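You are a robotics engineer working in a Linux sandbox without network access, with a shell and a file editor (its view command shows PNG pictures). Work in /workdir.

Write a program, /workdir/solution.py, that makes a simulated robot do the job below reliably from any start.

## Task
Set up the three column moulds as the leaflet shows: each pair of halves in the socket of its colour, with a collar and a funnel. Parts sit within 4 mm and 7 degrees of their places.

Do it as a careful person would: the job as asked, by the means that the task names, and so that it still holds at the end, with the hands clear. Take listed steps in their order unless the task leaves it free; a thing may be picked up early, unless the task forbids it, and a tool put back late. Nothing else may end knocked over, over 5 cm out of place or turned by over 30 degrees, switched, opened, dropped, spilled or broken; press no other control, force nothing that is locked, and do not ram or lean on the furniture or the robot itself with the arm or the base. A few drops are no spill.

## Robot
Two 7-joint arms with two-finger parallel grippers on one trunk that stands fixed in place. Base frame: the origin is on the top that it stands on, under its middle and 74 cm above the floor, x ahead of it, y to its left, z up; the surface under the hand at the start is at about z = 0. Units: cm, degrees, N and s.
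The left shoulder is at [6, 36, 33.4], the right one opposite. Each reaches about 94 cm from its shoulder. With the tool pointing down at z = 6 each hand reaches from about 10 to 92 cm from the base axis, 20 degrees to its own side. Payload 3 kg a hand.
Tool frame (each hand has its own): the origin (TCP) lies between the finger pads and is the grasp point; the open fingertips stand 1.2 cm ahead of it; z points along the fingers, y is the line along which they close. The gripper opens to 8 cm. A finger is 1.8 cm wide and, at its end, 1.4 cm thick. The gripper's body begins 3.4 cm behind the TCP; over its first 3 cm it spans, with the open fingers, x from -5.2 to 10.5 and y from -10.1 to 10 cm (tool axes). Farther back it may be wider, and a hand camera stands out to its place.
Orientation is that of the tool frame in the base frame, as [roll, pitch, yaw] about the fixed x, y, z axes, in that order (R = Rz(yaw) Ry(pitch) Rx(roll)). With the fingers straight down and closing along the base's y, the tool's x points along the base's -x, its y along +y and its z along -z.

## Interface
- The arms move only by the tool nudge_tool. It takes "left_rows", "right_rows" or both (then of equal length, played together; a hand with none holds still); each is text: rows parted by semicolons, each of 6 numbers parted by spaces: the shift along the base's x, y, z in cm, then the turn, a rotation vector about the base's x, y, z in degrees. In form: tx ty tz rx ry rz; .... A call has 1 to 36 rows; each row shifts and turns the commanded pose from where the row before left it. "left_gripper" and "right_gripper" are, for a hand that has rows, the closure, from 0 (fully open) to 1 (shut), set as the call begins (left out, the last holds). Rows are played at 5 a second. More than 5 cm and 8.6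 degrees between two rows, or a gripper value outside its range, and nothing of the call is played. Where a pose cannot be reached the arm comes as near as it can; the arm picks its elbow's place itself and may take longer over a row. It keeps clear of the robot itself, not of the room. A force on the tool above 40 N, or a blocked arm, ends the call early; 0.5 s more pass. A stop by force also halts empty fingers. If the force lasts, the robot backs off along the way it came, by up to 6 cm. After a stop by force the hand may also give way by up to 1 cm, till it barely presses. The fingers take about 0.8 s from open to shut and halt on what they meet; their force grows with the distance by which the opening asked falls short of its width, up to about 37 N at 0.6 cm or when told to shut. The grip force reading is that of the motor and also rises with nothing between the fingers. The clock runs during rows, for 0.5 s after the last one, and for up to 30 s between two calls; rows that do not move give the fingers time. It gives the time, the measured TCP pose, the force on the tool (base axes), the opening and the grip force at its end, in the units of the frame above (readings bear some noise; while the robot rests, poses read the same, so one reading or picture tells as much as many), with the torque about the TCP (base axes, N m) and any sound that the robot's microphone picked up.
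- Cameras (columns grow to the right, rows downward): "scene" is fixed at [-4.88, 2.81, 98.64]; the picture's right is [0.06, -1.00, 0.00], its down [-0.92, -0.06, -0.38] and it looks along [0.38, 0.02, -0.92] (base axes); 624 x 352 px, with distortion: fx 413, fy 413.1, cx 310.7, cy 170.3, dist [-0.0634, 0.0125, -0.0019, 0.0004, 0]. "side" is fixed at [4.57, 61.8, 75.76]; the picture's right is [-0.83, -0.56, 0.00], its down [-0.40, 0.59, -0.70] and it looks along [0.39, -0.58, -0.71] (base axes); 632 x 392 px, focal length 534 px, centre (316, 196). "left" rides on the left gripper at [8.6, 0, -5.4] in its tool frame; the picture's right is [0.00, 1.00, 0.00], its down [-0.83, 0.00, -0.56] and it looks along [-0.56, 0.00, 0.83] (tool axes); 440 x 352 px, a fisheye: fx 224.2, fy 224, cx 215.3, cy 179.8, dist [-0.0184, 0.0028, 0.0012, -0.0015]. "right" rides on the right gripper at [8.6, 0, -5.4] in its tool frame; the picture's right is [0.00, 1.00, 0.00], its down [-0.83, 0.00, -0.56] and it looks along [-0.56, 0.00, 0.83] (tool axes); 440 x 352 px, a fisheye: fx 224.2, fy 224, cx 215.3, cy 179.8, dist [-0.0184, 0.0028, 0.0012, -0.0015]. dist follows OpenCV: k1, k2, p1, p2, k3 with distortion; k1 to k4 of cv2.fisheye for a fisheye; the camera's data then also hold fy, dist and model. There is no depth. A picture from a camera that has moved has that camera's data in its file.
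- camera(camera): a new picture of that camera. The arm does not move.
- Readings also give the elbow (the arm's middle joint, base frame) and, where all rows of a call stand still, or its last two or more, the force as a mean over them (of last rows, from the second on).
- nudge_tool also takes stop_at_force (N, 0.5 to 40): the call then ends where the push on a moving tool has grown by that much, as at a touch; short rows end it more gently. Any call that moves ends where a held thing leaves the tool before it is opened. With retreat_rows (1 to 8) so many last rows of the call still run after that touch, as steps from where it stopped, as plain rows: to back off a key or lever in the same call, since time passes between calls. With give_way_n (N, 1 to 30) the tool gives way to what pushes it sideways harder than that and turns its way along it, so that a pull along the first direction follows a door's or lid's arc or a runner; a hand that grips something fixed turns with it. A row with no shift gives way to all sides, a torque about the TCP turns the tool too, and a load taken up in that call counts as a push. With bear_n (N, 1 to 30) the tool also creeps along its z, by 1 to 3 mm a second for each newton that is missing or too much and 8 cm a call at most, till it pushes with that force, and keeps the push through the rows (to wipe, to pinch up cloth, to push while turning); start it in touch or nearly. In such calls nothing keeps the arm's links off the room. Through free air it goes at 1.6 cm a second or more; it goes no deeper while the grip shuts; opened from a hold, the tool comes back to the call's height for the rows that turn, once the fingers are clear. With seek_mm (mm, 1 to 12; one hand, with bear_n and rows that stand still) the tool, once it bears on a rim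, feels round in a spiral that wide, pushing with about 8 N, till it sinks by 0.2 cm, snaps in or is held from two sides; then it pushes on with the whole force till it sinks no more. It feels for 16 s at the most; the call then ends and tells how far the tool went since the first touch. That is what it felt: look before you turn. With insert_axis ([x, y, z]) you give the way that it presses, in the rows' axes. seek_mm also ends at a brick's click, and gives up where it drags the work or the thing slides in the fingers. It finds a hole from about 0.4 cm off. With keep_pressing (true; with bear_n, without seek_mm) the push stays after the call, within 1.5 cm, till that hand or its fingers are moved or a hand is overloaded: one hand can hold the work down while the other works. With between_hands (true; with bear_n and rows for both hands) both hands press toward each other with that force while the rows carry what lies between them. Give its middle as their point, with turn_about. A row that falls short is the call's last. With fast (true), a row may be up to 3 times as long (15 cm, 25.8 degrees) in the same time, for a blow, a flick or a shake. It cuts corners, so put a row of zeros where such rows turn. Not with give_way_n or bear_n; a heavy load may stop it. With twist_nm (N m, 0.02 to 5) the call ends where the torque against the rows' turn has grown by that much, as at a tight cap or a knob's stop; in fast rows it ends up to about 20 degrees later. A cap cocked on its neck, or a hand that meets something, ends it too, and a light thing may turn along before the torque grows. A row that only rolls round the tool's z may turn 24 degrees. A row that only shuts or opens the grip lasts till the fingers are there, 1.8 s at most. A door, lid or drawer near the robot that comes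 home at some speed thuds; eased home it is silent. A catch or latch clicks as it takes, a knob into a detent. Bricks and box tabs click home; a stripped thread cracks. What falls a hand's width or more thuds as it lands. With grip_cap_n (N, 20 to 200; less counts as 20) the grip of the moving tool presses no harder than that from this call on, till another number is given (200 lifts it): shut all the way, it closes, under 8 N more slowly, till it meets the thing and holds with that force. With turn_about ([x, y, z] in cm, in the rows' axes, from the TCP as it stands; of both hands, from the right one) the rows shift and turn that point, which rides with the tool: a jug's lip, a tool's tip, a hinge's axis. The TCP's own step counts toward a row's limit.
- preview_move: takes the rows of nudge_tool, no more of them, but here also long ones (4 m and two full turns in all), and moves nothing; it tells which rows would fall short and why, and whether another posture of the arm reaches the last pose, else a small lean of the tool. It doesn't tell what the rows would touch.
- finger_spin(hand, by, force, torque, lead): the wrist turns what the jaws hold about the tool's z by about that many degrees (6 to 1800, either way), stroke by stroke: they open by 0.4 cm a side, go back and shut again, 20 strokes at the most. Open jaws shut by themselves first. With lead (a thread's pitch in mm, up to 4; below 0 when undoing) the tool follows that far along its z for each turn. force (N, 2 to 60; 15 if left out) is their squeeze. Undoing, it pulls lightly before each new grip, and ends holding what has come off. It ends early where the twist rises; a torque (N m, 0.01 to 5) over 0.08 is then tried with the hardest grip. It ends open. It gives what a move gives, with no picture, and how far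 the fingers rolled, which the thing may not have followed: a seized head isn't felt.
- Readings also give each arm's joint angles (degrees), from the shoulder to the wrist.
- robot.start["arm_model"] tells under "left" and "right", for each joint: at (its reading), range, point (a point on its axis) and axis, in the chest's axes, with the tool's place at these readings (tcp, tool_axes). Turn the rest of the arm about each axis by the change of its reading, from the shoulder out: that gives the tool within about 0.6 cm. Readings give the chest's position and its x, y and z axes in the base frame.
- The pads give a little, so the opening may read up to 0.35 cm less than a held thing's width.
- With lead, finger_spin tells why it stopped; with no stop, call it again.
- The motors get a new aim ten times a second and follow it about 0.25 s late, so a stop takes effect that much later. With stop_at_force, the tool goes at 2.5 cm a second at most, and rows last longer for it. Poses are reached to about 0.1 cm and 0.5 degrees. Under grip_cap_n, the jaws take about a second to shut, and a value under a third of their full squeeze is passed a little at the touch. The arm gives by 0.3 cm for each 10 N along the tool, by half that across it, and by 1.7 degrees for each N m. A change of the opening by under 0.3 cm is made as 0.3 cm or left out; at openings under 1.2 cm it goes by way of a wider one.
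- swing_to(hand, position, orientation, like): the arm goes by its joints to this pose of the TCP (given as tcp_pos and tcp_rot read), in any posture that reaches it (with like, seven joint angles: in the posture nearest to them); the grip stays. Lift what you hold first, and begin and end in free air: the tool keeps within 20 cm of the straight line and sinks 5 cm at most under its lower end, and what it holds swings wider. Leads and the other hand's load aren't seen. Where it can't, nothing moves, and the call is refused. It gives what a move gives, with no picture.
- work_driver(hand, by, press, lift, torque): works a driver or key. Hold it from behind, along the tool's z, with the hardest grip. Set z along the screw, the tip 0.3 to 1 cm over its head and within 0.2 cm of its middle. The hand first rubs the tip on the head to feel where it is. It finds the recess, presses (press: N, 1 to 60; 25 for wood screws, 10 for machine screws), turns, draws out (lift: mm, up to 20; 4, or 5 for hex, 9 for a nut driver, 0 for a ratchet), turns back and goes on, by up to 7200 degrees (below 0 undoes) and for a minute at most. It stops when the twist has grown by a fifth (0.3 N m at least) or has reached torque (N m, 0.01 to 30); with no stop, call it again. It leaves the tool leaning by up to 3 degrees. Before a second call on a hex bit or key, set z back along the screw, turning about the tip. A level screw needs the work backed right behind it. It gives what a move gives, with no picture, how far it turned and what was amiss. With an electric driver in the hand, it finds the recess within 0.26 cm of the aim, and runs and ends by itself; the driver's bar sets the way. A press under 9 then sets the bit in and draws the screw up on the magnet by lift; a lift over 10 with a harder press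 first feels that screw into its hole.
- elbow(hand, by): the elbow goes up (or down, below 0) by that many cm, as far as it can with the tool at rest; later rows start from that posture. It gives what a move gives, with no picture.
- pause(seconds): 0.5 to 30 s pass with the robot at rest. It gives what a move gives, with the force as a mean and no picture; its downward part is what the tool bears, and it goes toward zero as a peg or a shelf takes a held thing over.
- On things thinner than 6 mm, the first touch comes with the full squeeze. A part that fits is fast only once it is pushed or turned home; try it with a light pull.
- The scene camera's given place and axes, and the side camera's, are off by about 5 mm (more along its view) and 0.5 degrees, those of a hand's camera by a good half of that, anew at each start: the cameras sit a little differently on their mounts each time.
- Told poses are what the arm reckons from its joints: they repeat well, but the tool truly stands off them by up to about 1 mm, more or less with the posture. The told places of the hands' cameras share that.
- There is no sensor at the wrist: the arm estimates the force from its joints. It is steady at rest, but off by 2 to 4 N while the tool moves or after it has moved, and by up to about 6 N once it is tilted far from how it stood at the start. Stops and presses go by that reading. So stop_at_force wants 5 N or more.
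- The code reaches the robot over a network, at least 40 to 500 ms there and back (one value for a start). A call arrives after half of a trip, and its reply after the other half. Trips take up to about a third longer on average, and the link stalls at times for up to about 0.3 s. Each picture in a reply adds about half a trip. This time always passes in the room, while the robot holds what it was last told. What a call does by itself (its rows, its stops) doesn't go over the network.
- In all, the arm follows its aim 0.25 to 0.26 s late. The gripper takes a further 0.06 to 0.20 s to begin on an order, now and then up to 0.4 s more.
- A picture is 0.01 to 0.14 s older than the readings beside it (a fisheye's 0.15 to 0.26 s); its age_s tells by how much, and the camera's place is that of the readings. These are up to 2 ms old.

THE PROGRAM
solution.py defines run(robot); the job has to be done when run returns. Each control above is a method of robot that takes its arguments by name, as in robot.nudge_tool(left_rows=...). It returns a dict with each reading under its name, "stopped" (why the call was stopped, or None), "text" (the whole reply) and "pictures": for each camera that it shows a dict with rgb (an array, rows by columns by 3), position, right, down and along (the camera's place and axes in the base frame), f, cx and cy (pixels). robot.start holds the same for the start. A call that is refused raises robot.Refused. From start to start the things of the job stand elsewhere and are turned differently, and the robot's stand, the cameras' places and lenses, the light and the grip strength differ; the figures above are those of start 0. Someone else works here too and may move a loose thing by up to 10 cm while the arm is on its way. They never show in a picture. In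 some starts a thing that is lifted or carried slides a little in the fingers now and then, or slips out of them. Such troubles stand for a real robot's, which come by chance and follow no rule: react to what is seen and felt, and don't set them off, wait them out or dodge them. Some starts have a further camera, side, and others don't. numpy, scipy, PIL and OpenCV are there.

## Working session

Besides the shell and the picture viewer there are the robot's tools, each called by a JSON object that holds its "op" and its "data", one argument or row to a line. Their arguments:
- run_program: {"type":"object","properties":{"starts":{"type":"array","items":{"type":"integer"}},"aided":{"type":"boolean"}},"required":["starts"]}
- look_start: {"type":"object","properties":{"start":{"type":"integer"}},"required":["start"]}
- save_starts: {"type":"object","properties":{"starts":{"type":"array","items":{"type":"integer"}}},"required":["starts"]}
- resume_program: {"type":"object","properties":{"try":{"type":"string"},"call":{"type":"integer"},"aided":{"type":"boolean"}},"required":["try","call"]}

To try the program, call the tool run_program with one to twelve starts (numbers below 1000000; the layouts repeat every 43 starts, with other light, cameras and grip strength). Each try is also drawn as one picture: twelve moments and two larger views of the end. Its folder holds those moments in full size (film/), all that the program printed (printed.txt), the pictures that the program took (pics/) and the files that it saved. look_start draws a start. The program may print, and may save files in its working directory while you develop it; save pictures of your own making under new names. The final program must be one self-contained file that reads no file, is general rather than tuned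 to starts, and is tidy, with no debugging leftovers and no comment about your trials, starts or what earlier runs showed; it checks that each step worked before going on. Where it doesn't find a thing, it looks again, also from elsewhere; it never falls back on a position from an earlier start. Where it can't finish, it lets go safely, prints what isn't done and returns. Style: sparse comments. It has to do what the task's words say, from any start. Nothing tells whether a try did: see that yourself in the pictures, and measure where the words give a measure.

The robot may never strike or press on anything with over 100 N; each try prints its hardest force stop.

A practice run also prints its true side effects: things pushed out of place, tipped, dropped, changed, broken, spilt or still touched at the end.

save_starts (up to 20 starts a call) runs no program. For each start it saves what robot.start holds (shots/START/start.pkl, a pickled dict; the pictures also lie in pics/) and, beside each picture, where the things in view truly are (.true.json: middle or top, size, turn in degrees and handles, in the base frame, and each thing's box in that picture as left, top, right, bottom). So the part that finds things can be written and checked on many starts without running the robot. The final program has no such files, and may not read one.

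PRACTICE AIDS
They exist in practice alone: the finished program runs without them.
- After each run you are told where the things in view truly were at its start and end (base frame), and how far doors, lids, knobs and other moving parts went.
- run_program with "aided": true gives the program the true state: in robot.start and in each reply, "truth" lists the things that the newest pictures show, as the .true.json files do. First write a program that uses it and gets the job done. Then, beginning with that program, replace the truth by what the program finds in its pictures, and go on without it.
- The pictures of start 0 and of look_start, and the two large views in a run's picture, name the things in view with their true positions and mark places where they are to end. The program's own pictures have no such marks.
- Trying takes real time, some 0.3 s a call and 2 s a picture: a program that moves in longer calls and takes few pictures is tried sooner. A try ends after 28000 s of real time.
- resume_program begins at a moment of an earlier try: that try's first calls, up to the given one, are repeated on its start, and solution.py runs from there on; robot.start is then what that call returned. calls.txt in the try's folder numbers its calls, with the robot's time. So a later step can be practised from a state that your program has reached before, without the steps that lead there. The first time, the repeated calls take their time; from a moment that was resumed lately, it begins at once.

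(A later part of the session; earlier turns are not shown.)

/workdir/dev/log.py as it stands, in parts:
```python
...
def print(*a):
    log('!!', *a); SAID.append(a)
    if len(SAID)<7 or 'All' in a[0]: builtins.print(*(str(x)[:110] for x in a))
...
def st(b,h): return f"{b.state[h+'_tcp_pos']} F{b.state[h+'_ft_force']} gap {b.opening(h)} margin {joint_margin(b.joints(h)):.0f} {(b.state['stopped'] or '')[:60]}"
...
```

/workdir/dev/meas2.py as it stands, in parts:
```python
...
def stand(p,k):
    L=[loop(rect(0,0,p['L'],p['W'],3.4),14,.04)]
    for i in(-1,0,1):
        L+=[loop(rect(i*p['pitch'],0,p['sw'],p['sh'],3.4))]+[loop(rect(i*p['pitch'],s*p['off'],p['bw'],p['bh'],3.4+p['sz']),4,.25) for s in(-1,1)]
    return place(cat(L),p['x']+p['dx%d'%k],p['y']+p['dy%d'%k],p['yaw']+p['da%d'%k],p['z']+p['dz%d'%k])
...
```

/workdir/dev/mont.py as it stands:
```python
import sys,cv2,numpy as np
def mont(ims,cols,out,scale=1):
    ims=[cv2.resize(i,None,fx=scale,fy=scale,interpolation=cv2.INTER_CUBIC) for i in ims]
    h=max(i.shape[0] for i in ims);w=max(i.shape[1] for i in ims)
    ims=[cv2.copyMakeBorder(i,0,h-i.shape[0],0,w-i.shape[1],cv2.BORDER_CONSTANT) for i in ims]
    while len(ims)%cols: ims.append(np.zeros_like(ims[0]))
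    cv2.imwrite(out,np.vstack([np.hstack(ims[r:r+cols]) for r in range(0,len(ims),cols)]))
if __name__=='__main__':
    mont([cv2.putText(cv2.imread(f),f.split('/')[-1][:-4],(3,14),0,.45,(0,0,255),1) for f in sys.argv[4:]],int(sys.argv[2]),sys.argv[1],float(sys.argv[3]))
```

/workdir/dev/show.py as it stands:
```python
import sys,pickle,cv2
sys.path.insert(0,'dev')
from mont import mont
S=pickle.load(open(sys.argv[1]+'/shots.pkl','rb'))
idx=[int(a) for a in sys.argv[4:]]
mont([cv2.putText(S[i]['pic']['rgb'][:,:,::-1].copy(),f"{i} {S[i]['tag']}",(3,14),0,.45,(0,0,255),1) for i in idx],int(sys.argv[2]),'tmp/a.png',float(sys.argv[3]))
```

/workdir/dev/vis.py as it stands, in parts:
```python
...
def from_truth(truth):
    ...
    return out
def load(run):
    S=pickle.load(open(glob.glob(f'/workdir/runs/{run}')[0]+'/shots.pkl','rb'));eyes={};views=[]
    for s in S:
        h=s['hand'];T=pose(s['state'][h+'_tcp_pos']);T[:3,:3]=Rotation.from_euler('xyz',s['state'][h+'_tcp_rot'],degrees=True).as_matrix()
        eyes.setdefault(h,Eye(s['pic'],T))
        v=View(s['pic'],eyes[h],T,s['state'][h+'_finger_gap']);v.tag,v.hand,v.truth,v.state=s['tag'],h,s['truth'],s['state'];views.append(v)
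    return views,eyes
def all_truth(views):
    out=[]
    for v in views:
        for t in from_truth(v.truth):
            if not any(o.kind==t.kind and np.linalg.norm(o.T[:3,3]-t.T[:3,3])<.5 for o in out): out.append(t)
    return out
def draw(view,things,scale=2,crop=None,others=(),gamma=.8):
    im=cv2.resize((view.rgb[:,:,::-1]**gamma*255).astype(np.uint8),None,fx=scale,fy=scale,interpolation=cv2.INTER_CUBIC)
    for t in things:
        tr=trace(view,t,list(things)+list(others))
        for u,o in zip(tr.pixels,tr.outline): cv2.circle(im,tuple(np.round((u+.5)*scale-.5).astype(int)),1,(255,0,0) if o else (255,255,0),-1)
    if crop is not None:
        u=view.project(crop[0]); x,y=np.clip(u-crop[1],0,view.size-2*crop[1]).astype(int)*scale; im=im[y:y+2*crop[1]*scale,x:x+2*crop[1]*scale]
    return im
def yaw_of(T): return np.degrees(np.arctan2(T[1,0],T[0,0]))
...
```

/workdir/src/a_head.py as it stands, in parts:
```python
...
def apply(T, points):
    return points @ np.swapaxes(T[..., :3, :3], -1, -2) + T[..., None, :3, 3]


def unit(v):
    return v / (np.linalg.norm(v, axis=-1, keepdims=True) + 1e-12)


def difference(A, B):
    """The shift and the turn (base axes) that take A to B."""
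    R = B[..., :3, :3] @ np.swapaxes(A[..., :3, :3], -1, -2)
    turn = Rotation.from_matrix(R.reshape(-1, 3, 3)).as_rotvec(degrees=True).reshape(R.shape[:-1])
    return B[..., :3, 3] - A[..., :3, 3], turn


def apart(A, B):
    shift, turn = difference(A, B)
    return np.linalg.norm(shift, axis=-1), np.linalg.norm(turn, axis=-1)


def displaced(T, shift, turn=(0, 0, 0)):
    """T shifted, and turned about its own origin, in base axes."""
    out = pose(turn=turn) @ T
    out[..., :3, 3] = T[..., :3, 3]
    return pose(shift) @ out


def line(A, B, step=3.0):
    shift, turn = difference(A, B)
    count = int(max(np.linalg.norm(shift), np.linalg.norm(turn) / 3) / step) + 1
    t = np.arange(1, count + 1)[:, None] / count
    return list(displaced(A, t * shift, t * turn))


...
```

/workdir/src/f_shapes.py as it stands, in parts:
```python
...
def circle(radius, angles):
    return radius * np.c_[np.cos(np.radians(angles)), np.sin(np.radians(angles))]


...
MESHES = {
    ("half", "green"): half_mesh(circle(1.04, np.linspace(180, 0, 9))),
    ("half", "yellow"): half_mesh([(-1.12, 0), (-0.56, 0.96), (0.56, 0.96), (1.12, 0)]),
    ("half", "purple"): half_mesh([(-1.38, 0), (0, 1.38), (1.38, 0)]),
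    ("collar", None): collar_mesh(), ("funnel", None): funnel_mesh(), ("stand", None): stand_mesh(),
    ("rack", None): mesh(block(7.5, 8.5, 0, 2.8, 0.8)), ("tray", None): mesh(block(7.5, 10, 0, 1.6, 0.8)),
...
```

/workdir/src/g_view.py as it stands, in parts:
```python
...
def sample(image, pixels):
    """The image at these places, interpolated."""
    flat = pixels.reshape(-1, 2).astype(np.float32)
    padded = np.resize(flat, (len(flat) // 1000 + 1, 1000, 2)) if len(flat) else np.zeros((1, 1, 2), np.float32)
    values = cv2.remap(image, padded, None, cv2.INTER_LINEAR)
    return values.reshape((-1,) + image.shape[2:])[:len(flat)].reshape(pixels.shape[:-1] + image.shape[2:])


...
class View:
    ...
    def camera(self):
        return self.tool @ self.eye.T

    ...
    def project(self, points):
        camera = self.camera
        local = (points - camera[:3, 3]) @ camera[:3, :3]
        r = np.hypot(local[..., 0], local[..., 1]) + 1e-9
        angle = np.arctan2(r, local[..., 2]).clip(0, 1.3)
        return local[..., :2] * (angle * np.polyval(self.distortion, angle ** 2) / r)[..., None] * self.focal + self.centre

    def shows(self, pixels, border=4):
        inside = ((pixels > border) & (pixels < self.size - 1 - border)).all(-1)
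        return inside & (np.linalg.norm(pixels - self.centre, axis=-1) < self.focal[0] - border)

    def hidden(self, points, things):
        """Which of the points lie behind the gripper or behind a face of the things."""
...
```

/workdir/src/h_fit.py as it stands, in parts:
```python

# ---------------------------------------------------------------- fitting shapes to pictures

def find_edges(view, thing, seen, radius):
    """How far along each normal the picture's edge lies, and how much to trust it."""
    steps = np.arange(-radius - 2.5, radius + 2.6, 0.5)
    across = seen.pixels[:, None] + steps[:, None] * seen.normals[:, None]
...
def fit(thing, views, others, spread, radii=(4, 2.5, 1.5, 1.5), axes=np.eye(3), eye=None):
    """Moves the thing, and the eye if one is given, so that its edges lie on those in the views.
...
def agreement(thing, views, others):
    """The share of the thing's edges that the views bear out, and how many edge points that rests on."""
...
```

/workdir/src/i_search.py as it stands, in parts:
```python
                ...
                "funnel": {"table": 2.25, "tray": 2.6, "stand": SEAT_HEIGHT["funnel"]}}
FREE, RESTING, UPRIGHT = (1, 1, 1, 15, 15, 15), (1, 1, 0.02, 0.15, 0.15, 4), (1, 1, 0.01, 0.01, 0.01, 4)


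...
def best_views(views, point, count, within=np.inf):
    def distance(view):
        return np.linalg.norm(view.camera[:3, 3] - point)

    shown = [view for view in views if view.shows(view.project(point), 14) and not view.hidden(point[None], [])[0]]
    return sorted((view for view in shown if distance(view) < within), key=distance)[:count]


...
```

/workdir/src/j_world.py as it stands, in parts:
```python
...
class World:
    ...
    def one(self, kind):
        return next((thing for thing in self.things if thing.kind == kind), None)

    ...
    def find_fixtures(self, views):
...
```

```bash
cd /workdir && echo ==== 32; grep -E "FAILED|UPDATE|^PICK|^GOAL|!!" runs/014_start32/log.txt | cut -c1-165 | head -44; grep -A25 Traceback runs/014_start32/log.txt | tail -8; echo ==== 15; grep -E "FAILED|UPDATE|^PICK|^GOAL|!!" runs/014_start15/log.txt | cut -c1-165 | head -30
```

```text
==== 32
    follow 3 FAILED rack [27.24 30.38  0.  ] yaw 90.8 tilt 0.0 s0.20  ERR [-0.26 -2.12  0.  ] y0.8 true tilt 0
UPDATE 16 views 96s missing {('collar', None): 3} hints [array([ 35.13, -14.85]), array([ 28.53, -14.88]), array([ 22.36, -14.97])] 
UPDATE 19 views 18s missing {} hints [] 
PICK ('half', 'green') right green half [27.51 28.9   6.3 ] yaw -89.9 tilt 0.0 s0.54  w 4.0 at [0.   0.2  5.05] lean 0.0 0.0 1.8s
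GOAL green [13.24  0.46  6.7 ] tilt 0.0 lean 1.0 0.1s
PICK ('half', 'green') right green half [21.94 36.09  6.3 ] yaw -89.8 tilt 0.0 s0.70  w 4.0 at [0.   0.9  5.19] lean 10.0 10.0 1.3s
GOAL green [13.11 -1.3   6.71] tilt 0.0 lean 10.0 0.0s
PICK ('half', 'yellow') right yellow half [33.13 36.08  6.3 ] yaw -89.9 tilt 0.0 s0.59  w 4.0 at [0.   0.2  5.05] lean 0.0 0.0 1.0s
GOAL yellow [21.63 -1.81  6.7 ] tilt 0.0 lean 1.0 0.1s
PICK ('half', 'yellow') right yellow half [21.93 28.93  6.3 ] yaw 89.6 tilt 0.0 s0.49  w 4.4 at [0.   0.55 3.2 ] lean 0.0 0.0 1.3s
GOAL yellow [21.72 -0.03  6.69] tilt 0.0 lean 0.0 0.1s
PICK ('half', 'purple') right purple half [33.11 28.91  6.3 ] yaw 90.1 tilt 0.0 s0.59  w 4.0 at [0.   0.2  5.05] lean 0.0 0.0 1.0s
GOAL purple [30.14 -2.35  6.69] tilt 0.0 lean 1.0 0.0s
PICK ('half', 'purple') right purple half [27.53 36.1   6.3 ] yaw 89.5 tilt 0.0 s0.66  w 4.0 at [0.   0.55 5.19] lean 10.0 10.0 1.9s
GOAL purple [30.19 -0.53  6.69] tilt 0.0 lean 10.0 0.0s
PICK ('collar', 'green') right collar [ 35.11 -14.9    2.4 ] yaw 89.9 tilt 0.0 s0.70  w 4.3 at [0.  0.  1.1] lean 0.0 0.0 0.8s
GOAL green [13.18 -0.43 11.19] tilt 0.0 lean 1.0 0.0s
PICK ('collar', 'yellow') right collar [ 28.51 -14.9    2.4 ] yaw 89.7 tilt 0.0 s0.67  w 4.3 at [0.   0.   1.24] lean 10.0 10.0 2.8s
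GOAL yellow [21.66 -0.94 11.19] tilt 0.0 lean 11.0 0.0s
PICK ('collar', 'purple') left collar [ 21.92 -14.91   2.4 ] yaw 90.1 tilt 0.0 s0.63  w 4.3 at [0.  0.  1.1] lean 0.0 0.0 0.5s
!! Setback: the funnel is not where it was
    follow 3 FAILED purple half [29.68 -0.41  6.7 ] yaw -1.1 tilt 0.0 s0.32 purple ERR [-0.52  0.19 -0.  ] y1.9 true tilt 0
UPDATE 3 views 6s missing {('half', 'purple'): 1} hints [array([29.16,  1.29])] 
    follow 5 FAILED collar [21.42 -1.11 11.21] yaw -1.0 tilt 0.0 s0.30 yellow ERR [-0.18 -0.11  0.01] y2.0 true tilt 1
    follow 5 FAILED collar [13.   -1.07 11.83] yaw 177.9 tilt 3.4 s0.30  ERR [-0.3  -0.67  0.63] y1.9 true tilt 1
    follow 5 FAILED purple half [29.74 -2.35  6.69] yaw 179.0 tilt 0.1 s0.31 purple ERR [-0.36  0.05 -0.01] y2.0 true tilt 0
    track 5 FAILED yellow half [21.44 -0.15  6.7 ] yaw -1.6 tilt 0.0 s0.46 yellow [  0.17 348.62] ERR [-0.26 -0.05 -0.  ] y1.4 true tilt 0
    follow 5 FAILED yellow half [21.44 -0.15  6.7 ] yaw -1.6 tilt 0.0 s0.22 yellow ERR [-0.26 -0.05 -0.  ] y1.4 true tilt 0
    track 5 FAILED yellow half [21.4  -1.84  6.69] yaw 179.3 tilt 0.1 s0.66 yellow [  0.11 468.21] ERR [-0.2   0.06 -0.01] y2.3 true tilt 0
    follow 5 FAILED yellow half [21.4  -1.84  6.69] yaw 179.3 tilt 0.1 s0.18 yellow ERR [-0.2   0.06 -0.01] y2.3 true tilt 0
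    follow 5 FAILED green half [12.88 -1.63  6.69] yaw 178.3 tilt 0.1 s0.29 green ERR [-0.32 -0.33 -0.01] y2.3 true tilt 0
    track 5 FAILED green half [12.94  0.07  6.68] yaw -1.0 tilt 0.1 s0.69 green [  0.19 500.17] ERR [-0.36 -0.43 -0.02] y3.0 true tilt 0
    follow 5 FAILED green half [12.94  0.07  6.68] yaw -1.0 tilt 0.1 s0.22 green ERR [-0.36 -0.43 -0.02] y3.0 true tilt 0
UPDATE 6 views 34s missing {('half', 'green'): 2, ('half', 'yellow'): 2, ('half', 'purple'): 2, ('collar', None): 2} hints [array([12.79, -1.28]), array([14.21, -2.9
UPDATE 9 views 23s missing {('half', 'green'): 2, ('half', 'yellow'): 2, ('half', 'purple'): 2, ('collar', None): 2} hints [array([12.74, -1.16]), array([29.73, -2.4
UPDATE 12 views 29s missing {('half', 'green'): 2, ('half', 'yellow'): 2, ('half', 'purple'): 2, ('collar', None): 1} hints [array([13.03, -1.3 ]), array([30.17, -1.
    follow 2 FAILED collar [ 13.81 -57.34  13.32] yaw 88.8 tilt 91.8 s0.23  ERR [ -8.09 -42.44  10.92] y-1.2 true tilt 0
    follow 5 FAILED collar [ 22.02 -14.83   2.38] yaw 92.3 tilt 0.0 s0.40  ERR [ 0.12  0.07 -0.02] y2.3 true tilt 0
    follow 5 FAILED funnel [ 28.84 -22.13   2.6 ] yaw -3.5 tilt 0.0 s0.42  ERR [ 0.34  0.17 -0.  ] y0.0 true tilt 0
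UPDATE 15 views 30s missing {('half', 'green'): 2, ('half', 'yellow'): 2, ('half', 'purple'): 2, ('collar', None): 3, ('funnel', None): 1} hints [array([13.03, -1.3 
UPDATE 18 views 35s missing {('half', 'green'): 2, ('half', 'yellow'): 2, ('half', 'purple'): 2, ('collar', None): 3, ('funnel', None): 1} hints [array([13.03, -1.3 
UPDATE 21 views 28s missing {('half', 'green'): 2, ('half', 'yellow'): 2, ('half', 'purple'): 2, ('collar', None): 3, ('funnel', None): 1} hints [array([13.22, -1.13
UPDATE 24 views 27s missing {('half', 'green'): 2, ('half', 'yellow'): 2, ('half', 'purple'): 2, ('collar', None): 3, ('funnel', None): 1} hints [array([13.22, -1.12
UPDATE 27 views 28s missing {('half', 'green'): 2, ('half', 'yellow'): 2, ('half', 'purple'): 2, ('collar', None): 3, ('funnel', None): 1} hints [array([13.22, -1.12
  File "solution.py", line 1779, in g
    t=time.time(); r = f(self, *a, **k); after(self, r, time.time()-t, *a); return r
                       ~^^^^^^^^^^^^^^^
  File "solution.py", line 1225, in update
    for part in find_parts(kind, colour, count, found[material], views, self.things)[:count]:
                ~~~~~~~~~~^^^^^^^^^^^^^^^^^^^^^^^^^^^^^^^^^^^^^^^^^^^^^^^^^^^^^^^^^^
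  File "solution.py", line 1071, in find_parts
    polish(part, near, others + parts)
==== 15
UPDATE 16 views 77s missing {('collar', None): 2, ('funnel', None): 2} hints [array([ 17.36, -11.68]), array([47.74, 50.03]), array([ 34.98, -17.03]), array([ 28.64,
UPDATE 18 views 20s missing {('collar', None): 2, ('funnel', None): 2} hints [array([ 16.96, -11.23]), array([47.74, 50.03]), array([ 34.98, -17.14]), array([ 28.72,
UPDATE 21 views 24s missing {('collar', None): 2, ('funnel', None): 2} hints [array([ 16.96, -11.23]), array([28.43, -9.87]), array([ 34.98, -17.14]), array([ 28.72,
UPDATE 24 views 23s missing {('collar', None): 2, ('funnel', None): 2} hints [array([ 16.96, -11.24]), array([28.43, -9.87]), array([ 34.97, -17.13]), array([ 28.7 ,
UPDATE 27 views 22s missing {('collar', None): 1, ('funnel', None): 2} hints [array([ 17.36, -11.75]), array([ 35.  , -17.14]), array([ 28.42, -17.12])] 
    follow 5 FAILED yellow half [33.25 41.7   5.11] yaw -90.2 tilt 1.3 s0.30  ERR [ 0.15  0.6  -1.19] y-0.2 true tilt 0
UPDATE 30 views 28s missing {('collar', None): 1, ('funnel', None): 2} hints [array([ 17.36, -11.75]), array([ 35.  , -17.14]), array([ 28.42, -17.12])] 
UPDATE 33 views 25s missing {('funnel', None): 1} hints [array([ 28.6 , -17.21])] 
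UPDATE 36 views 22s missing {('funnel', None): 1} hints [array([ 28.6 , -17.21])] 
UPDATE 39 views 19s missing {('funnel', None): 1} hints [array([ 28.6 , -17.28])] 
UPDATE 42 views 18s missing {('funnel', None): 1} hints [array([ 28.6 , -17.28])] 
UPDATE 45 views 19s missing {('funnel', None): 1} hints [array([ 28.6 , -17.28])] 
UPDATE 48 views 21s missing {('funnel', None): 1} hints [array([ 28.6 , -17.28])] 
UPDATE 51 views 19s missing {('funnel', None): 1} hints [array([ 28.6 , -17.28])] 
PICK ('half', 'green') right green half [27.22 34.31  6.3 ] yaw -90.4 tilt 0.0 s0.47  w 4.0 at [0.   0.2  5.19] lean 10.0 10.0 0.8s
!! Setback: the green half is not where it was
UPDATE 3 views 3s missing {('funnel', None): 1} hints [] 
    follow 3 FAILED funnel [ 35.21 -17.23   2.59] yaw -7.4 tilt 0.0 s0.35  ERR [ 0.11  0.07 -0.01] y0.0 true tilt 0
    follow 2 FAILED collar [ 17.33 -11.82   1.47] yaw -90.5 tilt 32.7 s-0.32  ERR [-0.17 -0.02 -0.43] y-0.5 true tilt 34
    follow 3 FAILED collar [28.48 -9.87  2.39] yaw -90.1 tilt 0.0 s0.38  ERR [-0.02  0.03 -0.01] y-0.1 true tilt 0
    follow 3 FAILED collar [34.79 -8.18  2.4 ] yaw 93.8 tilt 0.0 s0.42  ERR [-0.01  0.02 -0.  ] y-0.2 true tilt 0
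UPDATE 6 views 17s missing {('collar', None): 3, ('funnel', None): 1} hints [array([ 17.17, -10.97]), array([47.78, 53.13]), array([49.77, 54.91]), array([ 34.36, -1
    follow 5 FAILED funnel [ 28.7  -17.34   3.11] yaw 67.4 tilt 138.7 s0.41  ERR [ 0.2  -0.04  0.51] y0.0 true tilt 0
    follow 2 FAILED funnel [ 20.79 -25.08   1.85] yaw -99.7 tilt 64.1 s-0.36  ERR [-0.01  0.02  0.05] y0.0 true tilt 64
UPDATE 8 views 15s missing {('collar', None): 3, ('funnel', None): 3} hints [array([47.78, 53.13]), array([ 17.5 , -11.58]), array([33.98, -7.56]), array([ 34.6 , -1
UPDATE 11 views 21s missing {('collar', None): 3, ('funnel', None): 3} hints [array([ 17.5 , -11.57]), array([33.98, -7.56]), array([ 34.6 , -18.23]), array([ 21.37,
UPDATE 14 views 33s missing {('collar', None): 3, ('funnel', None): 2} hints [array([ 16.85, -11.23]), array([28.66, -9.9 ]), array([34.4 , -7.85]), array([ 35.09, -
UPDATE 17 views 22s missing {('collar', None): 1, ('funnel', None): 2} hints [array([ 17.38, -11.77]), array([ 34.98, -17.16]), array([ 28.48, -17.11])] 
UPDATE 20 views 18s missing {('collar', None): 1, ('funnel', None): 2} hints [array([ 17.37, -11.76]), array([ 34.98, -17.16]), array([ 28.48, -17.11])] 
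UPDATE 23 views 19s missing {('collar', None): 1, ('funnel', None): 1} hints [array([ 17.39, -11.78]), array([ 28.61, -17.21])] 
```

```bash
cd /workdir && grep -m1 -A8 "MOVE FAILED" runs/014_start12/log.txt | tail -3 | cut -c1-300; for s in 32 15; do head -44 runs/014_start$s/log.txt | grep -vE "^      (green|yellow|purple|collar|funnel)" | cut -c1-150 | head -27; done; python dev/show.py runs/014_start15 4 0.7 0 1 2 3 4 5 6 7 8 9 10 11 12 13 14 15
```

```text
left_grasp_force: 0.1
left_joint angles: [34.8, 53.3, 53.6, 92.6, -40.5, 42.5, -36.6]
left_elbow: [25.4, 14.4, 48.41]
  shot 0 scan<first_look t12.4 left [30.47, -2.57, 32.01] gap 8.0
  shot 1 scan<first_look t17.4 left [30.47, 2.58, 32.02] gap 8.0
  shot 2 scan<first_look t22.6 left [34.99, -0.0, 32.02] gap 8.0
  shot 3 scan<first_look t26.4 left [33.0, -28.01, 31.98] gap 8.0
  shot 4 scan<first_look t31.6 left [28.49, -25.36, 31.99] gap 8.0
  HOP OFF [ 37.3  -1.6   9.  119.8 -50.9  32.3 -78.7] [ 13.78  -1.81  32.31 119.73 -49.43  32.17 -79.54]
  shot 5 scan<first_look t45.6 left [28.44, -30.58, 32.02] gap 8.0
  shot 6 scan<calibrate t53.4 left [21.12, -4.55, 17.19] gap 8.0
  shot 7 scan<calibrate t62.5 left [21.49, 1.48, 17.21] gap 8.0
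  shot 8 scan<first_look t73.2 right [30.52, -2.73, 31.99] gap 8.0
  shot 9 scan<first_look t79.1 right [34.95, -0.02, 32.02] gap 8.0
  shot 10 scan<first_look t87.8 right [30.5, 2.57, 32.03] gap 8.0
  shot 11 scan<first_look t93.3 right [28.5, 27.4, 32.01] gap 8.0
  shot 12 scan<first_look t98.5 right [32.97, 30.0, 32.05] gap 8.0
  shot 13 scan<first_look t106.5 right [28.49, 32.6, 32.03] gap 8.0
    follow 3 FAILED rack [27.24 30.38  0.  ] yaw 90.8 tilt 0.0 s0.20  ERR [-0.26 -2.12  0.  ] y0.8 true tilt 0
    follow 2  tray [ 28.27 -19.16   0.  ] yaw 90.1 tilt 0.0 s0.49  
    follow 2  leaflet [53.52  1.54  0.  ] yaw -88.8 tilt 0.0 s0.55  
    follow 3  stand [21.65 -1.11  0.  ] yaw -1.1 tilt 0.0 s0.35  ERR [-0.05 -0.21  0.  ] y1.9 true tilt 0
  shot 14 scan<calibrate t116.7 right [21.62, -4.12, 17.2] gap 8.0
  shot 15 scan<calibrate t123.8 right [21.74, 1.86, 17.22] gap 8.0
    follow 3  rack [27.56 32.49 -0.  ] yaw 90.0 tilt 0.0 s0.62  ERR [ 0.06 -0.01  0.  ] y0.0 true tilt 0
    follow 5  tray [ 28.15 -18.5   -0.  ] yaw 91.8 tilt 0.0 s0.73  ERR [-0.35 -0.    0.  ] y1.8 true tilt 0
    follow 5  leaflet [53.37  1.74  0.  ] yaw -87.2 tilt 0.0 s0.59  ERR [0.27 0.64 0.  ] y1.8 true tilt 0
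    follow 5  stand [21.67 -0.94  0.  ] yaw -3.4 tilt 0.0 s0.58  ERR [-0.03 -0.04  0.  ] y-0.4 true tilt 0
UPDATE 16 views 96s missing {('collar', None): 3} hints [array([ 35.13, -14.85]), array([ 28.53, -14.88]), array([ 22.36, -14.97])] 
      stand [21.67 -0.94  0.  ] yaw -3.4 tilt 0.0 s0.58 
  shot 0 scan<first_look t18.5 left [30.5, -2.59, 32.03] gap 8.0
  shot 1 scan<first_look t24.4 left [30.51, 2.58, 31.95] gap 8.0
  shot 2 scan<first_look t30.4 left [35.02, 0.04, 31.99] gap 8.0
  shot 3 scan<first_look t35.0 left [32.95, -27.97, 31.99] gap 8.0
  shot 4 scan<first_look t40.9 left [28.5, -25.4, 32.02] gap 8.0
  shot 5 scan<first_look t54.7 left [28.46, -30.63, 32.01] gap 8.0
  shot 6 scan<calibrate t64.5 left [32.09, 12.44, 17.2] gap 8.0
  shot 7 scan<calibrate t72.4 left [26.41, 10.43, 17.23] gap 8.0
  shot 8 scan<first_look t86.4 right [30.58, -2.54, 32.03] gap 8.0
  shot 9 scan<first_look t93.1 right [34.97, -0.02, 32.0] gap 8.0
  shot 10 scan<first_look t103.0 right [30.52, 2.6, 32.0] gap 8.0
  shot 11 scan<first_look t109.7 right [28.5, 27.4, 31.98] gap 8.0
  shot 12 scan<first_look t115.8 right [32.99, 30.04, 31.97] gap 8.0
  shot 13 scan<first_look t122.7 right [28.51, 32.61, 31.96] gap 8.0
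    follow 3  tray [ 28.19 -13.65   0.  ] yaw 90.2 tilt 0.0 s0.47  
    follow 5  stand [28.84 11.41 -0.  ] yaw -70.2 tilt 0.0 s0.53  ERR [-0.36 -0.49  0.  ] y-0.2 true tilt 0
  shot 14 scan<calibrate t132.9 right [31.68, 12.45, 17.23] gap 8.0
  shot 15 scan<calibrate t141.3 right [25.99, 10.37, 17.19] gap 8.0
    follow 5  rack [27.5  37.52  0.  ] yaw 89.8 tilt 0.0 s0.39  ERR [0.   0.02 0.  ] y-0.2 true tilt 0
    follow 5  tray [ 28.17 -13.44  -0.  ] yaw 90.0 tilt 0.0 s0.48  ERR [-0.33  0.06  0.  ] y-0.0 true tilt 0
    follow 4  leaflet [53.53  6.33 -0.  ] yaw -85.3 tilt 0.0 s0.59  ERR [0.03 0.03 0.  ] y-0.3 true tilt 0
    follow 5  stand [28.75 11.76 -0.  ] yaw -70.4 tilt 0.0 s0.40  ERR [-0.45 -0.14  0.  ] y-0.4 true tilt 0
UPDATE 16 views 77s missing {('collar', None): 2, ('funnel', None): 2} hints [array([ 17.36, -11.68]), array([47.74, 50.03]), array([ 34.98, -17.03]),
      stand [28.75 11.76 -0.  ] yaw -70.4 tilt 0.0 s0.40 
      leaflet [53.53  6.33 -0.  ] yaw -85.3 tilt 0.0 s0.59 
      tray [ 28.17 -13.44  -0.  ] yaw 90.0 tilt 0.0 s0.48 
      rack [27.5  37.52  0.  ] yaw 89.8 tilt 0.0 s0.39 
```

View /workdir/tmp/a.png

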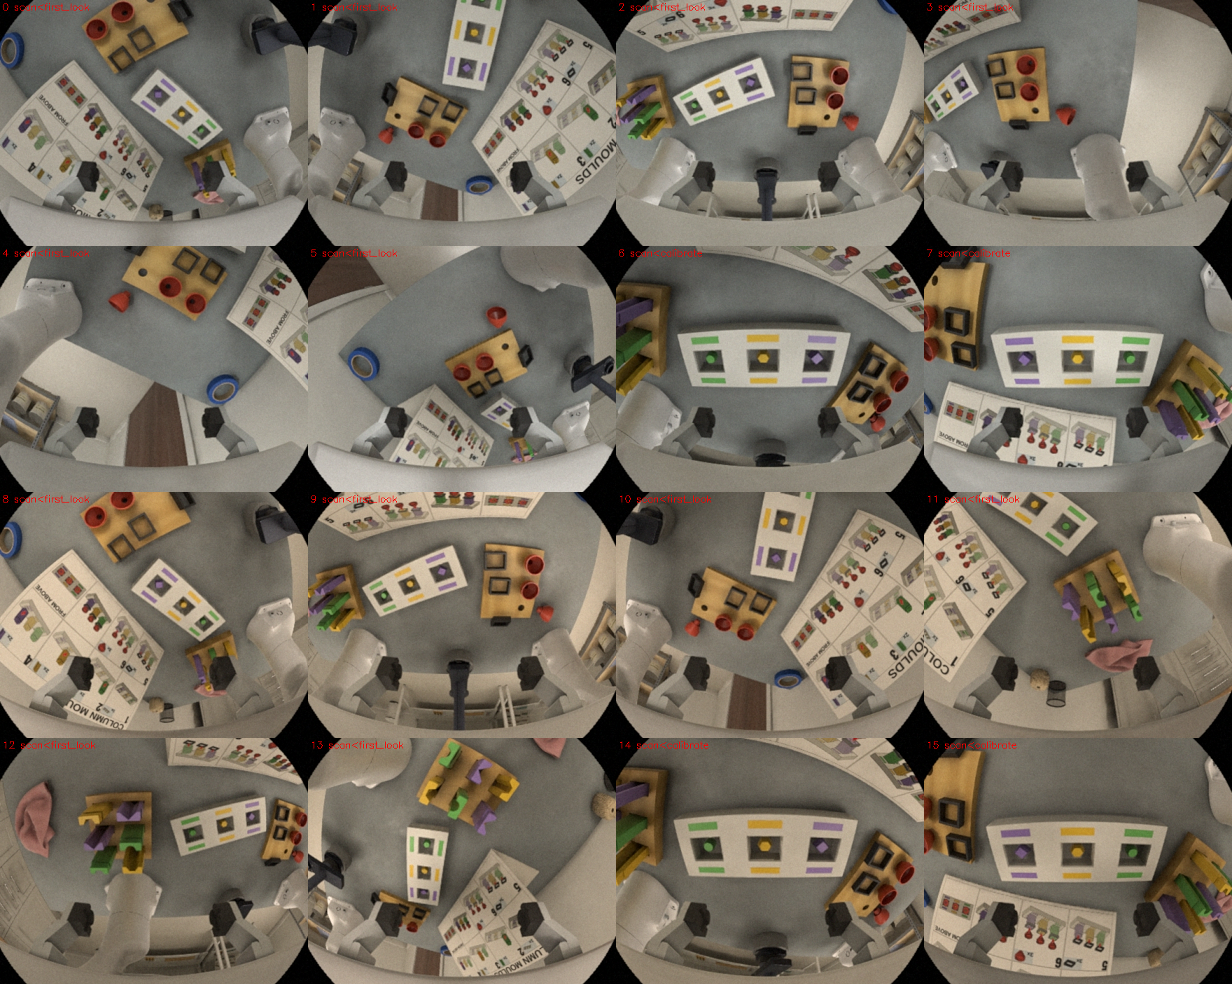

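```bash
cd /workdir && cat > tmp/c1.py <<'EOF'
import sys; sys.path.insert(0,'dev')
from vis import *
for run in sys.argv[1:]:
    views,eyes=load(run); views=views[:16]
    S=pickle.load(open(f'runs/{run}/states.pkl','rb'))[0]
    truth=all_truth(views);st=[t for t in truth if t.kind=='stand'][0]; T0=st.T
    for h in eyes:
        told=eyes[h].T
        vs=[v for v in views if v.hand==h]; vs=vs[-2:]+best_views(vs[:-2],T0[:3,3],4)
        eyes[h].T=S['eyes'][h]; st.T=T0; fit(st,vs,[],UPRIGHT,(8,6,4,3,2,1.5,1.5)); print(run,h,'used',np.concatenate(difference(told,eyes[h].T)),round(agreement(st,vs,[])[0],2))
        eyes[h].T=told; st.T=T0
        for k in range(2):
            fit(st,vs,[],UPRIGHT,(8,6,4,3,2,1.5,1.5),eye=eyes[h]); print('   from truth',np.concatenate(difference(told,eyes[h].T)),round(agreement(st,vs,[])[0],2),np.concatenate(difference(T0,st.T)))
EOF
python tmp/c1.py 014_start15 014_start32 014_start5 014_start12
```

```text
014_start15 left used [ 0.38  0.08 -1.08 -0.03 -0.14  0.1 ] 0.85
   from truth [ 0.38  0.08 -1.09 -0.03 -0.14  0.1 ] 0.85 [ 0.    0.02 -0.    0.   -0.   -0.37]
   from truth [ 0.38  0.08 -1.09 -0.04 -0.14  0.1 ] 0.85 [ 0.    0.02 -0.    0.   -0.   -0.37]
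014_start15 right used [-0.26 -0.02  0.3  -0.    0.21  0.21] 0.37
   from truth [-0.55 -0.05  0.43 -0.03 -0.37  0.15] 0.84 [ 0.02  0.01  0.    0.    0.   -0.39]
   from truth [-0.55 -0.05  0.43 -0.03 -0.37  0.15] 0.84 [ 0.02  0.01  0.    0.    0.   -0.4 ]
014_start32 left used [-0.68 -0.73 -0.24  0.48  1.57 -2.  ] 0.7
   from truth [ 0.08 -0.4   0.11  0.41  0.32 -0.04] 0.9 [-0.03 -0.03  0.   -0.    0.   -0.48]
   from truth [ 0.08 -0.4   0.11  0.41  0.32 -0.04] 0.9 [-0.03 -0.03  0.   -0.    0.   -0.48]
014_start32 right used [ 0.29 -0.14 -0.51  0.21 -0.01  0.25] 0.89
   from truth [ 0.29 -0.14 -0.51  0.21 -0.01  0.25] 0.89 [-0.02 -0.04 -0.   -0.   -0.   -0.41]
   from truth [ 0.29 -0.14 -0.51  0.22 -0.01  0.26] 0.89 [-0.02 -0.04 -0.   -0.   -0.   -0.41]
014_start5 left used [ 0.34 -0.03 -0.19 -0.19 -0.36 -0.31] 0.92
   from truth [ 0.34 -0.03 -0.19 -0.19 -0.36 -0.31] 0.92 [ 0.02  0.07 -0.   -0.    0.   -0.07]
   from truth [ 0.34 -0.04 -0.19 -0.2  -0.36 -0.32] 0.92 [ 0.02  0.07 -0.   -0.    0.   -0.05]
014_start5 right used [ 0.04 -0.02  0.19 -0.25 -0.05 -0.18] 0.88
   from truth [ 0.04 -0.02  0.19 -0.25 -0.05 -0.18] 0.88 [-0.04  0.05  0.   -0.   -0.   -0.17]
   from truth [ 0.04 -0.02  0.19 -0.25 -0.05 -0.19] 0.88 [-0.04  0.05  0.   -0.   -0.   -0.16]
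014_start12 left used [ 0.49  0.22 -0.04  0.12 -0.05  0.21] 0.86
   from truth [ 0.49  0.22 -0.04  0.12 -0.05  0.21] 0.86 [ 0.01 -0.01 -0.   -0.    0.   -0.05]
   from truth [ 0.49  0.23 -0.03  0.13 -0.05  0.23] 0.86 [ 0.01 -0.01 -0.   -0.    0.   -0.07]
014_start12 right used [-0.19  0.21  0.65 -0.05 -0.35 -0.15] 0.89
   from truth [-0.19  0.21  0.65 -0.05 -0.35 -0.15] 0.89 [0.02 0.01 0.   0.   0.   0.06]
   from truth [-0.19  0.2   0.65 -0.05 -0.36 -0.15] 0.89 [0.03 0.01 0.   0.   0.   0.07]
```

```bash
cd /workdir && cat > tmp/c2.py <<'EOF'
import sys; sys.path.insert(0,'dev')
from vis import *
run='014_start32'
views,eyes=load(run); views=views[:16]
truth=all_truth(views);T0=[t for t in truth if t.kind=='stand'][0].T
w=World(); w.find_fixtures(views[:6])
for t in w.things: print(t,t.T[:3,3],yaw_of(t.T),t.score)
st=w.one('stand'); print(np.concatenate(difference(T0,st.T)))
vs=views[6:8]+best_views(views[:6],st.T[:3,3],4); e=eyes['left']; told=e.T
mont([draw(v,[st],1) for v in vs],3,'tmp/a.png',1)
for r in (8,6,4,3,2,1.5,1.5):
    fit(st,vs,w.things,UPRIGHT,(r,),eye=e); print(r,np.concatenate(difference(told,e.T)),round(agreement(st,vs,[])[0],2),np.concatenate(difference(T0,st.T)))
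EOF
python tmp/c2.py
```

```text
stand [21.29 -1.53  0.  ] -3.827441876040736 0.49082266103721306
leaflet [52.88  1.3   0.  ] -88.65325084984165 0.40080169002534316
tray [ 28.08 -19.22   0.  ] 89.80398868693746 0.4738283256206615
rack [27.24 30.38  0.  ] 90.77571737347951 0.3838553198777254
[-0.41 -0.63  0.   -0.    0.   -0.83]
8 [-0.46 -0.49 -0.22 -0.23  0.88 -0.18] 0.45 [-0.18 -0.5   0.   -0.    0.   -0.56]
6 [-0.63 -0.74 -0.16 -0.12  1.11 -0.9 ] 0.48 [-0.09 -0.49  0.   -0.   -0.    0.3 ]
4 [-0.75 -0.79 -0.2   0.17  1.35 -1.8 ] 0.59 [-0.06 -0.52  0.   -0.   -0.    1.33]
3 [-0.95 -0.83 -0.31  0.47  1.97 -2.52] 0.67 [-0.05 -0.51  0.    0.   -0.    2.13]
2 [-1.02 -0.87 -0.35  0.49  2.13 -2.77] 0.68 [-0.04 -0.52  0.    0.   -0.    2.34]
1.5 [-1.03 -0.88 -0.37  0.5   2.15 -2.84] 0.68 [-0.04 -0.53  0.    0.   -0.    2.41]
1.5 [-1.02 -0.88 -0.37  0.51  2.15 -2.86] 0.68 [-0.03 -0.54  0.    0.   -0.    2.43]
```

View /workdir/tmp/a.png

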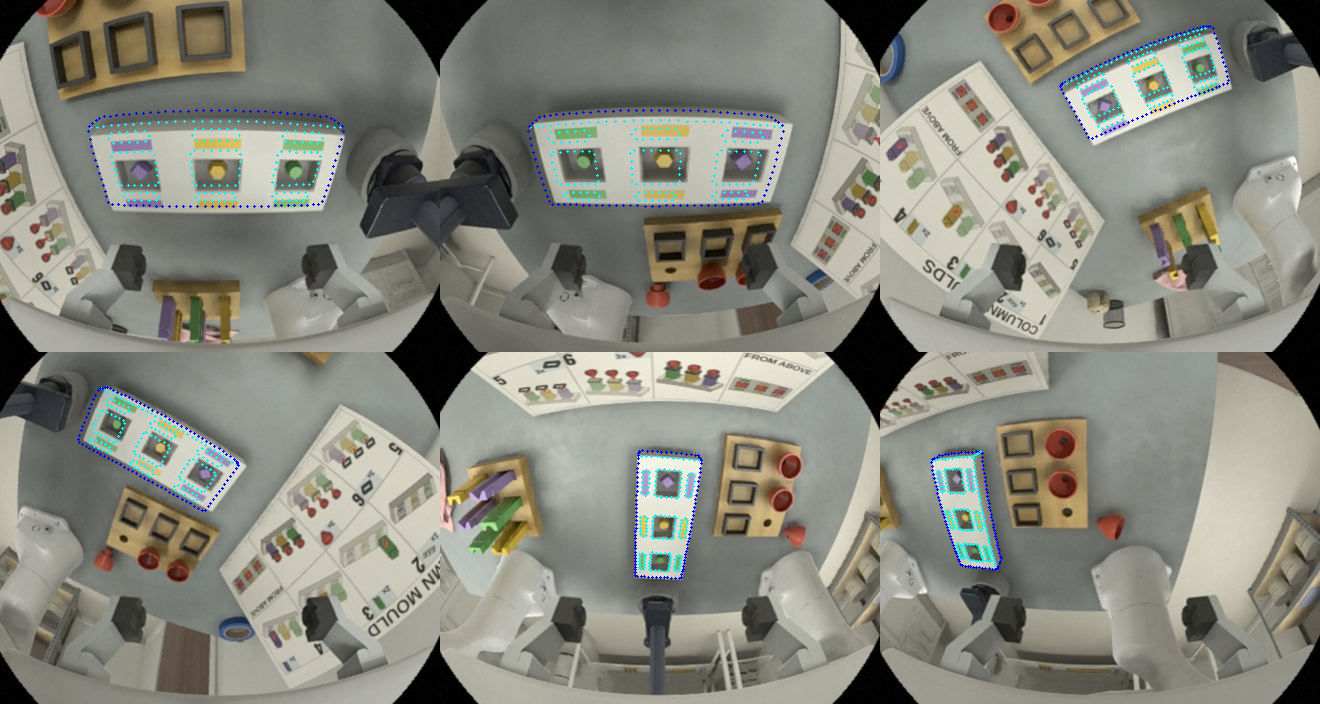

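```bash
cd /workdir && python - <<'EOF'
p='src/h_fit.py'; s=open(p).read()
s+='''

def calibrate(eye, stand, views, others, rng):
    """Finds how a camera really sits, from its views of the stand from far and near; gives their agreement."""
    told, seen, results = eye.T, stand.T, []
    for attempt in range(30):
        doubt = min(attempt, 1)
        eye.T = displaced(told, rng.normal(0, 0.4 * doubt, 3))
        stand.T = displaced(seen, rng.normal(0, 0.5 * doubt, 3) * (1, 1, 0))
        for radii in ((10, 8, 6, 4), (4, 3, 2, 1.5, 1.5)):
            fit(stand, views, others, UPRIGHT, radii, eye=eye)
        results.append((agreement(stand, views, others)[0], eye.T, stand.T))
        if results[-1][0] > 0.82:
            break
    score, eye.T, stand.T = max(results, key=lambda result: result[0])
    return score
'''
s=s.replace('''# ---------------------------------------------------------------- fitting shapes to pictures
''','''# ---------------------------------------------------------------- fitting shapes to pictures

FREE, RESTING, UPRIGHT = (1, 1, 1, 15, 15, 15), (1, 1, 0.02, 0.15, 0.15, 4), (1, 1, 0.01, 0.01, 0.01, 4)

''')
open(p,'w').write(s)
p='src/i_search.py'; s=open(p).read()
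s=s.replace('FREE, RESTING, UPRIGHT = (1, 1, 1, 15, 15, 15), (1, 1, 0.02, 0.15, 0.15, 4), (1, 1, 0.01, 0.01, 0.01, 4)\n','')
open(p,'w').write(s)
EOF
cat > tmp/c3.py <<'EOF'
import sys; sys.path.insert(0,'dev')
from vis import *
rng=np.random.default_rng(1)
n=[0]; _a=agreement
import vis
def cnt(*a): n[0]+=1; return _a(*a)
vis.agreement=cnt
for run in sys.argv[1:]:
    views,eyes=load(run,16)
    truth=all_truth(views);st=[t for t in truth if t.kind=='stand'][0]; T0=st.T
    for h in eyes:
        vs=[v for v in views if v.hand==h]; vs=vs[-2:]+best_views(vs[:-2],T0[:3,3],4)
        st.T=T0; s=calibrate(eyes[h],st,vs,[],rng); good=eyes[h].T; out=[]
        for k in range(5):
            eyes[h].T=displaced(good,rng.normal(0,.5,3),rng.normal(0,.35,3)); st.T=displaced(T0,rng.normal(0,.5,3)*(1,1,0),(0,0,rng.normal(0,.8)))
            n[0]=0; t=time.time(); s2=calibrate(eyes[h],st,vs,[],rng); out.append(f"{s2:.2f}/{n[0]}/{apart(good,eyes[h].T)[0]:.2f}")
        print(run,h,f'{s:.2f}',*out,f'{(time.time()-t)/n[0]:.2f}s')
EOF
sed -i 's/^def load(run):/def load(run,count=None):/; s/    for s in S:$/    for s in S[:count]:/' dev/vis.py
python tmp/c3.py 014_start15 014_start32 014_start5 014_start12 014_start19 014_start26 013_start0
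```

```text
014_start15 left 0.85 0.85/1/0.00 0.85/1/0.00 0.85/1/0.00 0.85/1/0.00 0.85/2/0.00 0.10s
014_start15 right 0.84 0.84/5/0.00 0.84/1/0.00 0.84/14/0.00 0.84/1/0.00 0.84/1/0.00 0.09s
014_start32 left 0.90 0.90/1/0.00 0.90/1/0.00 0.90/5/0.00 0.90/1/0.01 0.90/3/0.00 0.10s
014_start32 right 0.89 0.89/1/0.00 0.89/1/0.00 0.89/1/0.00 0.89/1/0.00 0.89/1/0.00 0.10s
014_start5 left 0.92 0.92/5/0.01 0.92/1/0.00 0.92/1/0.00 0.92/1/0.00 0.92/1/0.00 0.10s
014_start5 right 0.88 0.88/9/0.00 0.88/1/0.00 0.88/1/0.00 0.88/1/0.01 0.88/1/0.00 0.10s
014_start12 left 0.86 0.86/1/0.00 0.86/1/0.00 0.86/7/0.01 0.86/1/0.00 0.86/1/0.00 0.10s
014_start12 right 0.89 0.63/30/0.53 0.89/1/0.00 0.89/1/0.00 0.89/1/0.00 0.89/1/0.00 0.10s
014_start19 left 0.89 0.89/1/0.00 0.89/1/0.00 0.89/16/0.00 0.87/10/0.03 0.89/4/0.00 0.10s
014_start19 right 0.80 0.80/30/0.00 0.80/30/0.00 0.80/30/0.00 0.80/30/0.00 0.80/30/0.00 0.10s
014_start26 left 0.83 0.83/5/0.00 0.83/16/0.00 0.83/10/0.00 0.83/1/0.00 0.83/1/0.00 0.10s
014_start26 right 0.90 0.90/1/0.00 0.90/8/0.00 0.90/2/0.00 0.90/16/0.00 0.90/1/0.00 0.10s
013_start0 left 0.91 0.91/4/0.00 0.91/1/0.00 0.91/1/0.00 0.91/4/0.00 0.91/15/0.00 0.10s
013_start0 right 0.92 0.92/2/0.00 0.92/1/0.00 0.92/1/0.00 0.92/1/0.00 0.92/5/0.00 0.10s
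```

```bash
cd /workdir && sed -i 's/for attempt in range(30):/for attempt in range(80):/' src/h_fit.py && cat > tmp/col.py <<'EOF'
import sys; sys.path.insert(0,'dev')
from vis import *
rng=np.random.default_rng(0)
def feats(view):
    rgb=cv2.GaussianBlur(view.rgb,(0,0),.6); some=rgb[::4,::4].reshape(-1,3)
    grey=np.median(some[(some.min(1)>.72*some.max(1))&(some.min(1)>.15)],0)
    x=rgb*(grey.mean()/grey)
    tp=view.project(np.mgrid[12:42:2,-44:45:2,0:1].reshape(3,-1).T); tp=tp[view.shows(tp)]
    p=sample(x,tp); p=p[np.ptp(p,axis=1)<.15*p.max(1)].max(1)
    return x,(np.median(p) if len(p)>30 else grey.mean())
def surface(kind,colour):
    M=MESHES[kind,colour]; Q=M.quads; area=np.linalg.norm(np.cross(Q[:,2]-Q[:,0],Q[:,3]-Q[:,1]),axis=1)
    i=rng.choice(len(Q),120,p=area/area.sum()); u,v=rng.uniform(.2,.8,(2,120,1))
    return (Q[i,0]*(1-u)+Q[i,1]*u)*(1-v)+(Q[i,3]*(1-u)+Q[i,2]*u)*v, M.normals[i]
D=[]
for run in sys.argv[1:]:
    S=pickle.load(open(f'runs/{run}/shots.pkl','rb')); n=min(len(S),140); del S
    views,eyes=load(run,n)
    st=[t for t in all_truth(views[:16]) if t.kind=='stand'][0]; T0=st.T
    for h in eyes:
        vs=[v for v in views[:16] if v.hand==h]
        if len(vs)>5: st.T=T0; calibrate(eyes[h],st,vs[-2:]+best_views(vs[:-2],T0[:3,3],4),[],rng)
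    for k,v in enumerate(views):
        th=[t for t in from_truth(v.truth) if t.kind!='leaflet']; x,tab=feats(v)
        for t in th:
            if t.tilt>2 or np.linalg.norm(t.T[:3,3]-v.camera[:3,3])>40: continue
            P,N=surface(t.kind,t.colour); P=apply(t.T,P); N=N@t.T[:3,:3].T
            ok=(unit(v.camera[:3,3]-P)*N).sum(1)>.3; P=P[ok]; u=v.project(P); ok=v.shows(u,10); P,u=P[ok],u[ok]
            if len(P)<8: continue
            u=u[~v.hidden(P,th)]
            if len(u)<8: continue
            D.append((run,k,t.colour or t.kind,sample(x,u),tab))
    del views
pickle.dump(D,open('tmp/cols2.pkl','wb')); print(len(D))
EOF
time python tmp/col.py 014_start15 014_start32 014_start5 014_start12 014_start19 014_start26 013_start0 2>&1 | tail -3
cat > tmp/col2.py <<'EOF'
import pickle,numpy as np,cv2
D=pickle.load(open('tmp/cols2.pkl','rb'))
C={'green':(0,160,0),'yellow':(0,200,230),'purple':(200,60,150),'funnel':(0,0,220),'collar':(0,0,0),'rack':(40,90,140),'tray':(200,150,50),'stand':(170,170,170)}
im=np.full((640,1300,3),255,np.uint8)
for g in np.arange(-.3,.61,.1):
    cv2.line(im,(int(220+g*800),0),(int(220+g*800),640),(225,225,225)); cv2.line(im,(0,int(440-g*800)),(650,int(440-g*800)),(225,225,225))
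    cv2.putText(im,f'{g:.1f}',(int(220+g*800),635),0,.4,(0,0,0));cv2.putText(im,f'{g:.1f}',(0,int(440-g*800)),0,.4,(0,0,0))
for h in range(-150,181,30): cv2.line(im,(int(975+h*1.8),0),(int(975+h*1.8),640),(225,225,225)); cv2.putText(im,f'{h}',(int(975+h*1.8),635),0,.4,(0,0,0))
for val in np.arange(0,2.1,.25): cv2.putText(im,f'{val:.2f}',(655,int(620-val*300)),0,.4,(0,0,0))
for run,k,name,x,tab in D:
    R,G,B=x.T; a,b=(R-G)/(R+G+B+.05),(R/2+G/2-B)/(R+G+B+.05); v=x.max(1)/tab
    a,b,v=np.median(a),np.median(b),np.median(v)
    cv2.circle(im,(int(220+a*800),int(440-b*800)),1,C[name],-1)
    if name not in('stand',): cv2.circle(im,(int(975+np.degrees(np.arctan2(b,a))*1.8),int(620-v*300)),1,C[name],-1)
cv2.imwrite('tmp/a.png',im)
EOF
python tmp/col2.py
```

```text
4541
real	0m27.345s
user	0m25.969s
sys	0m1.407s
```

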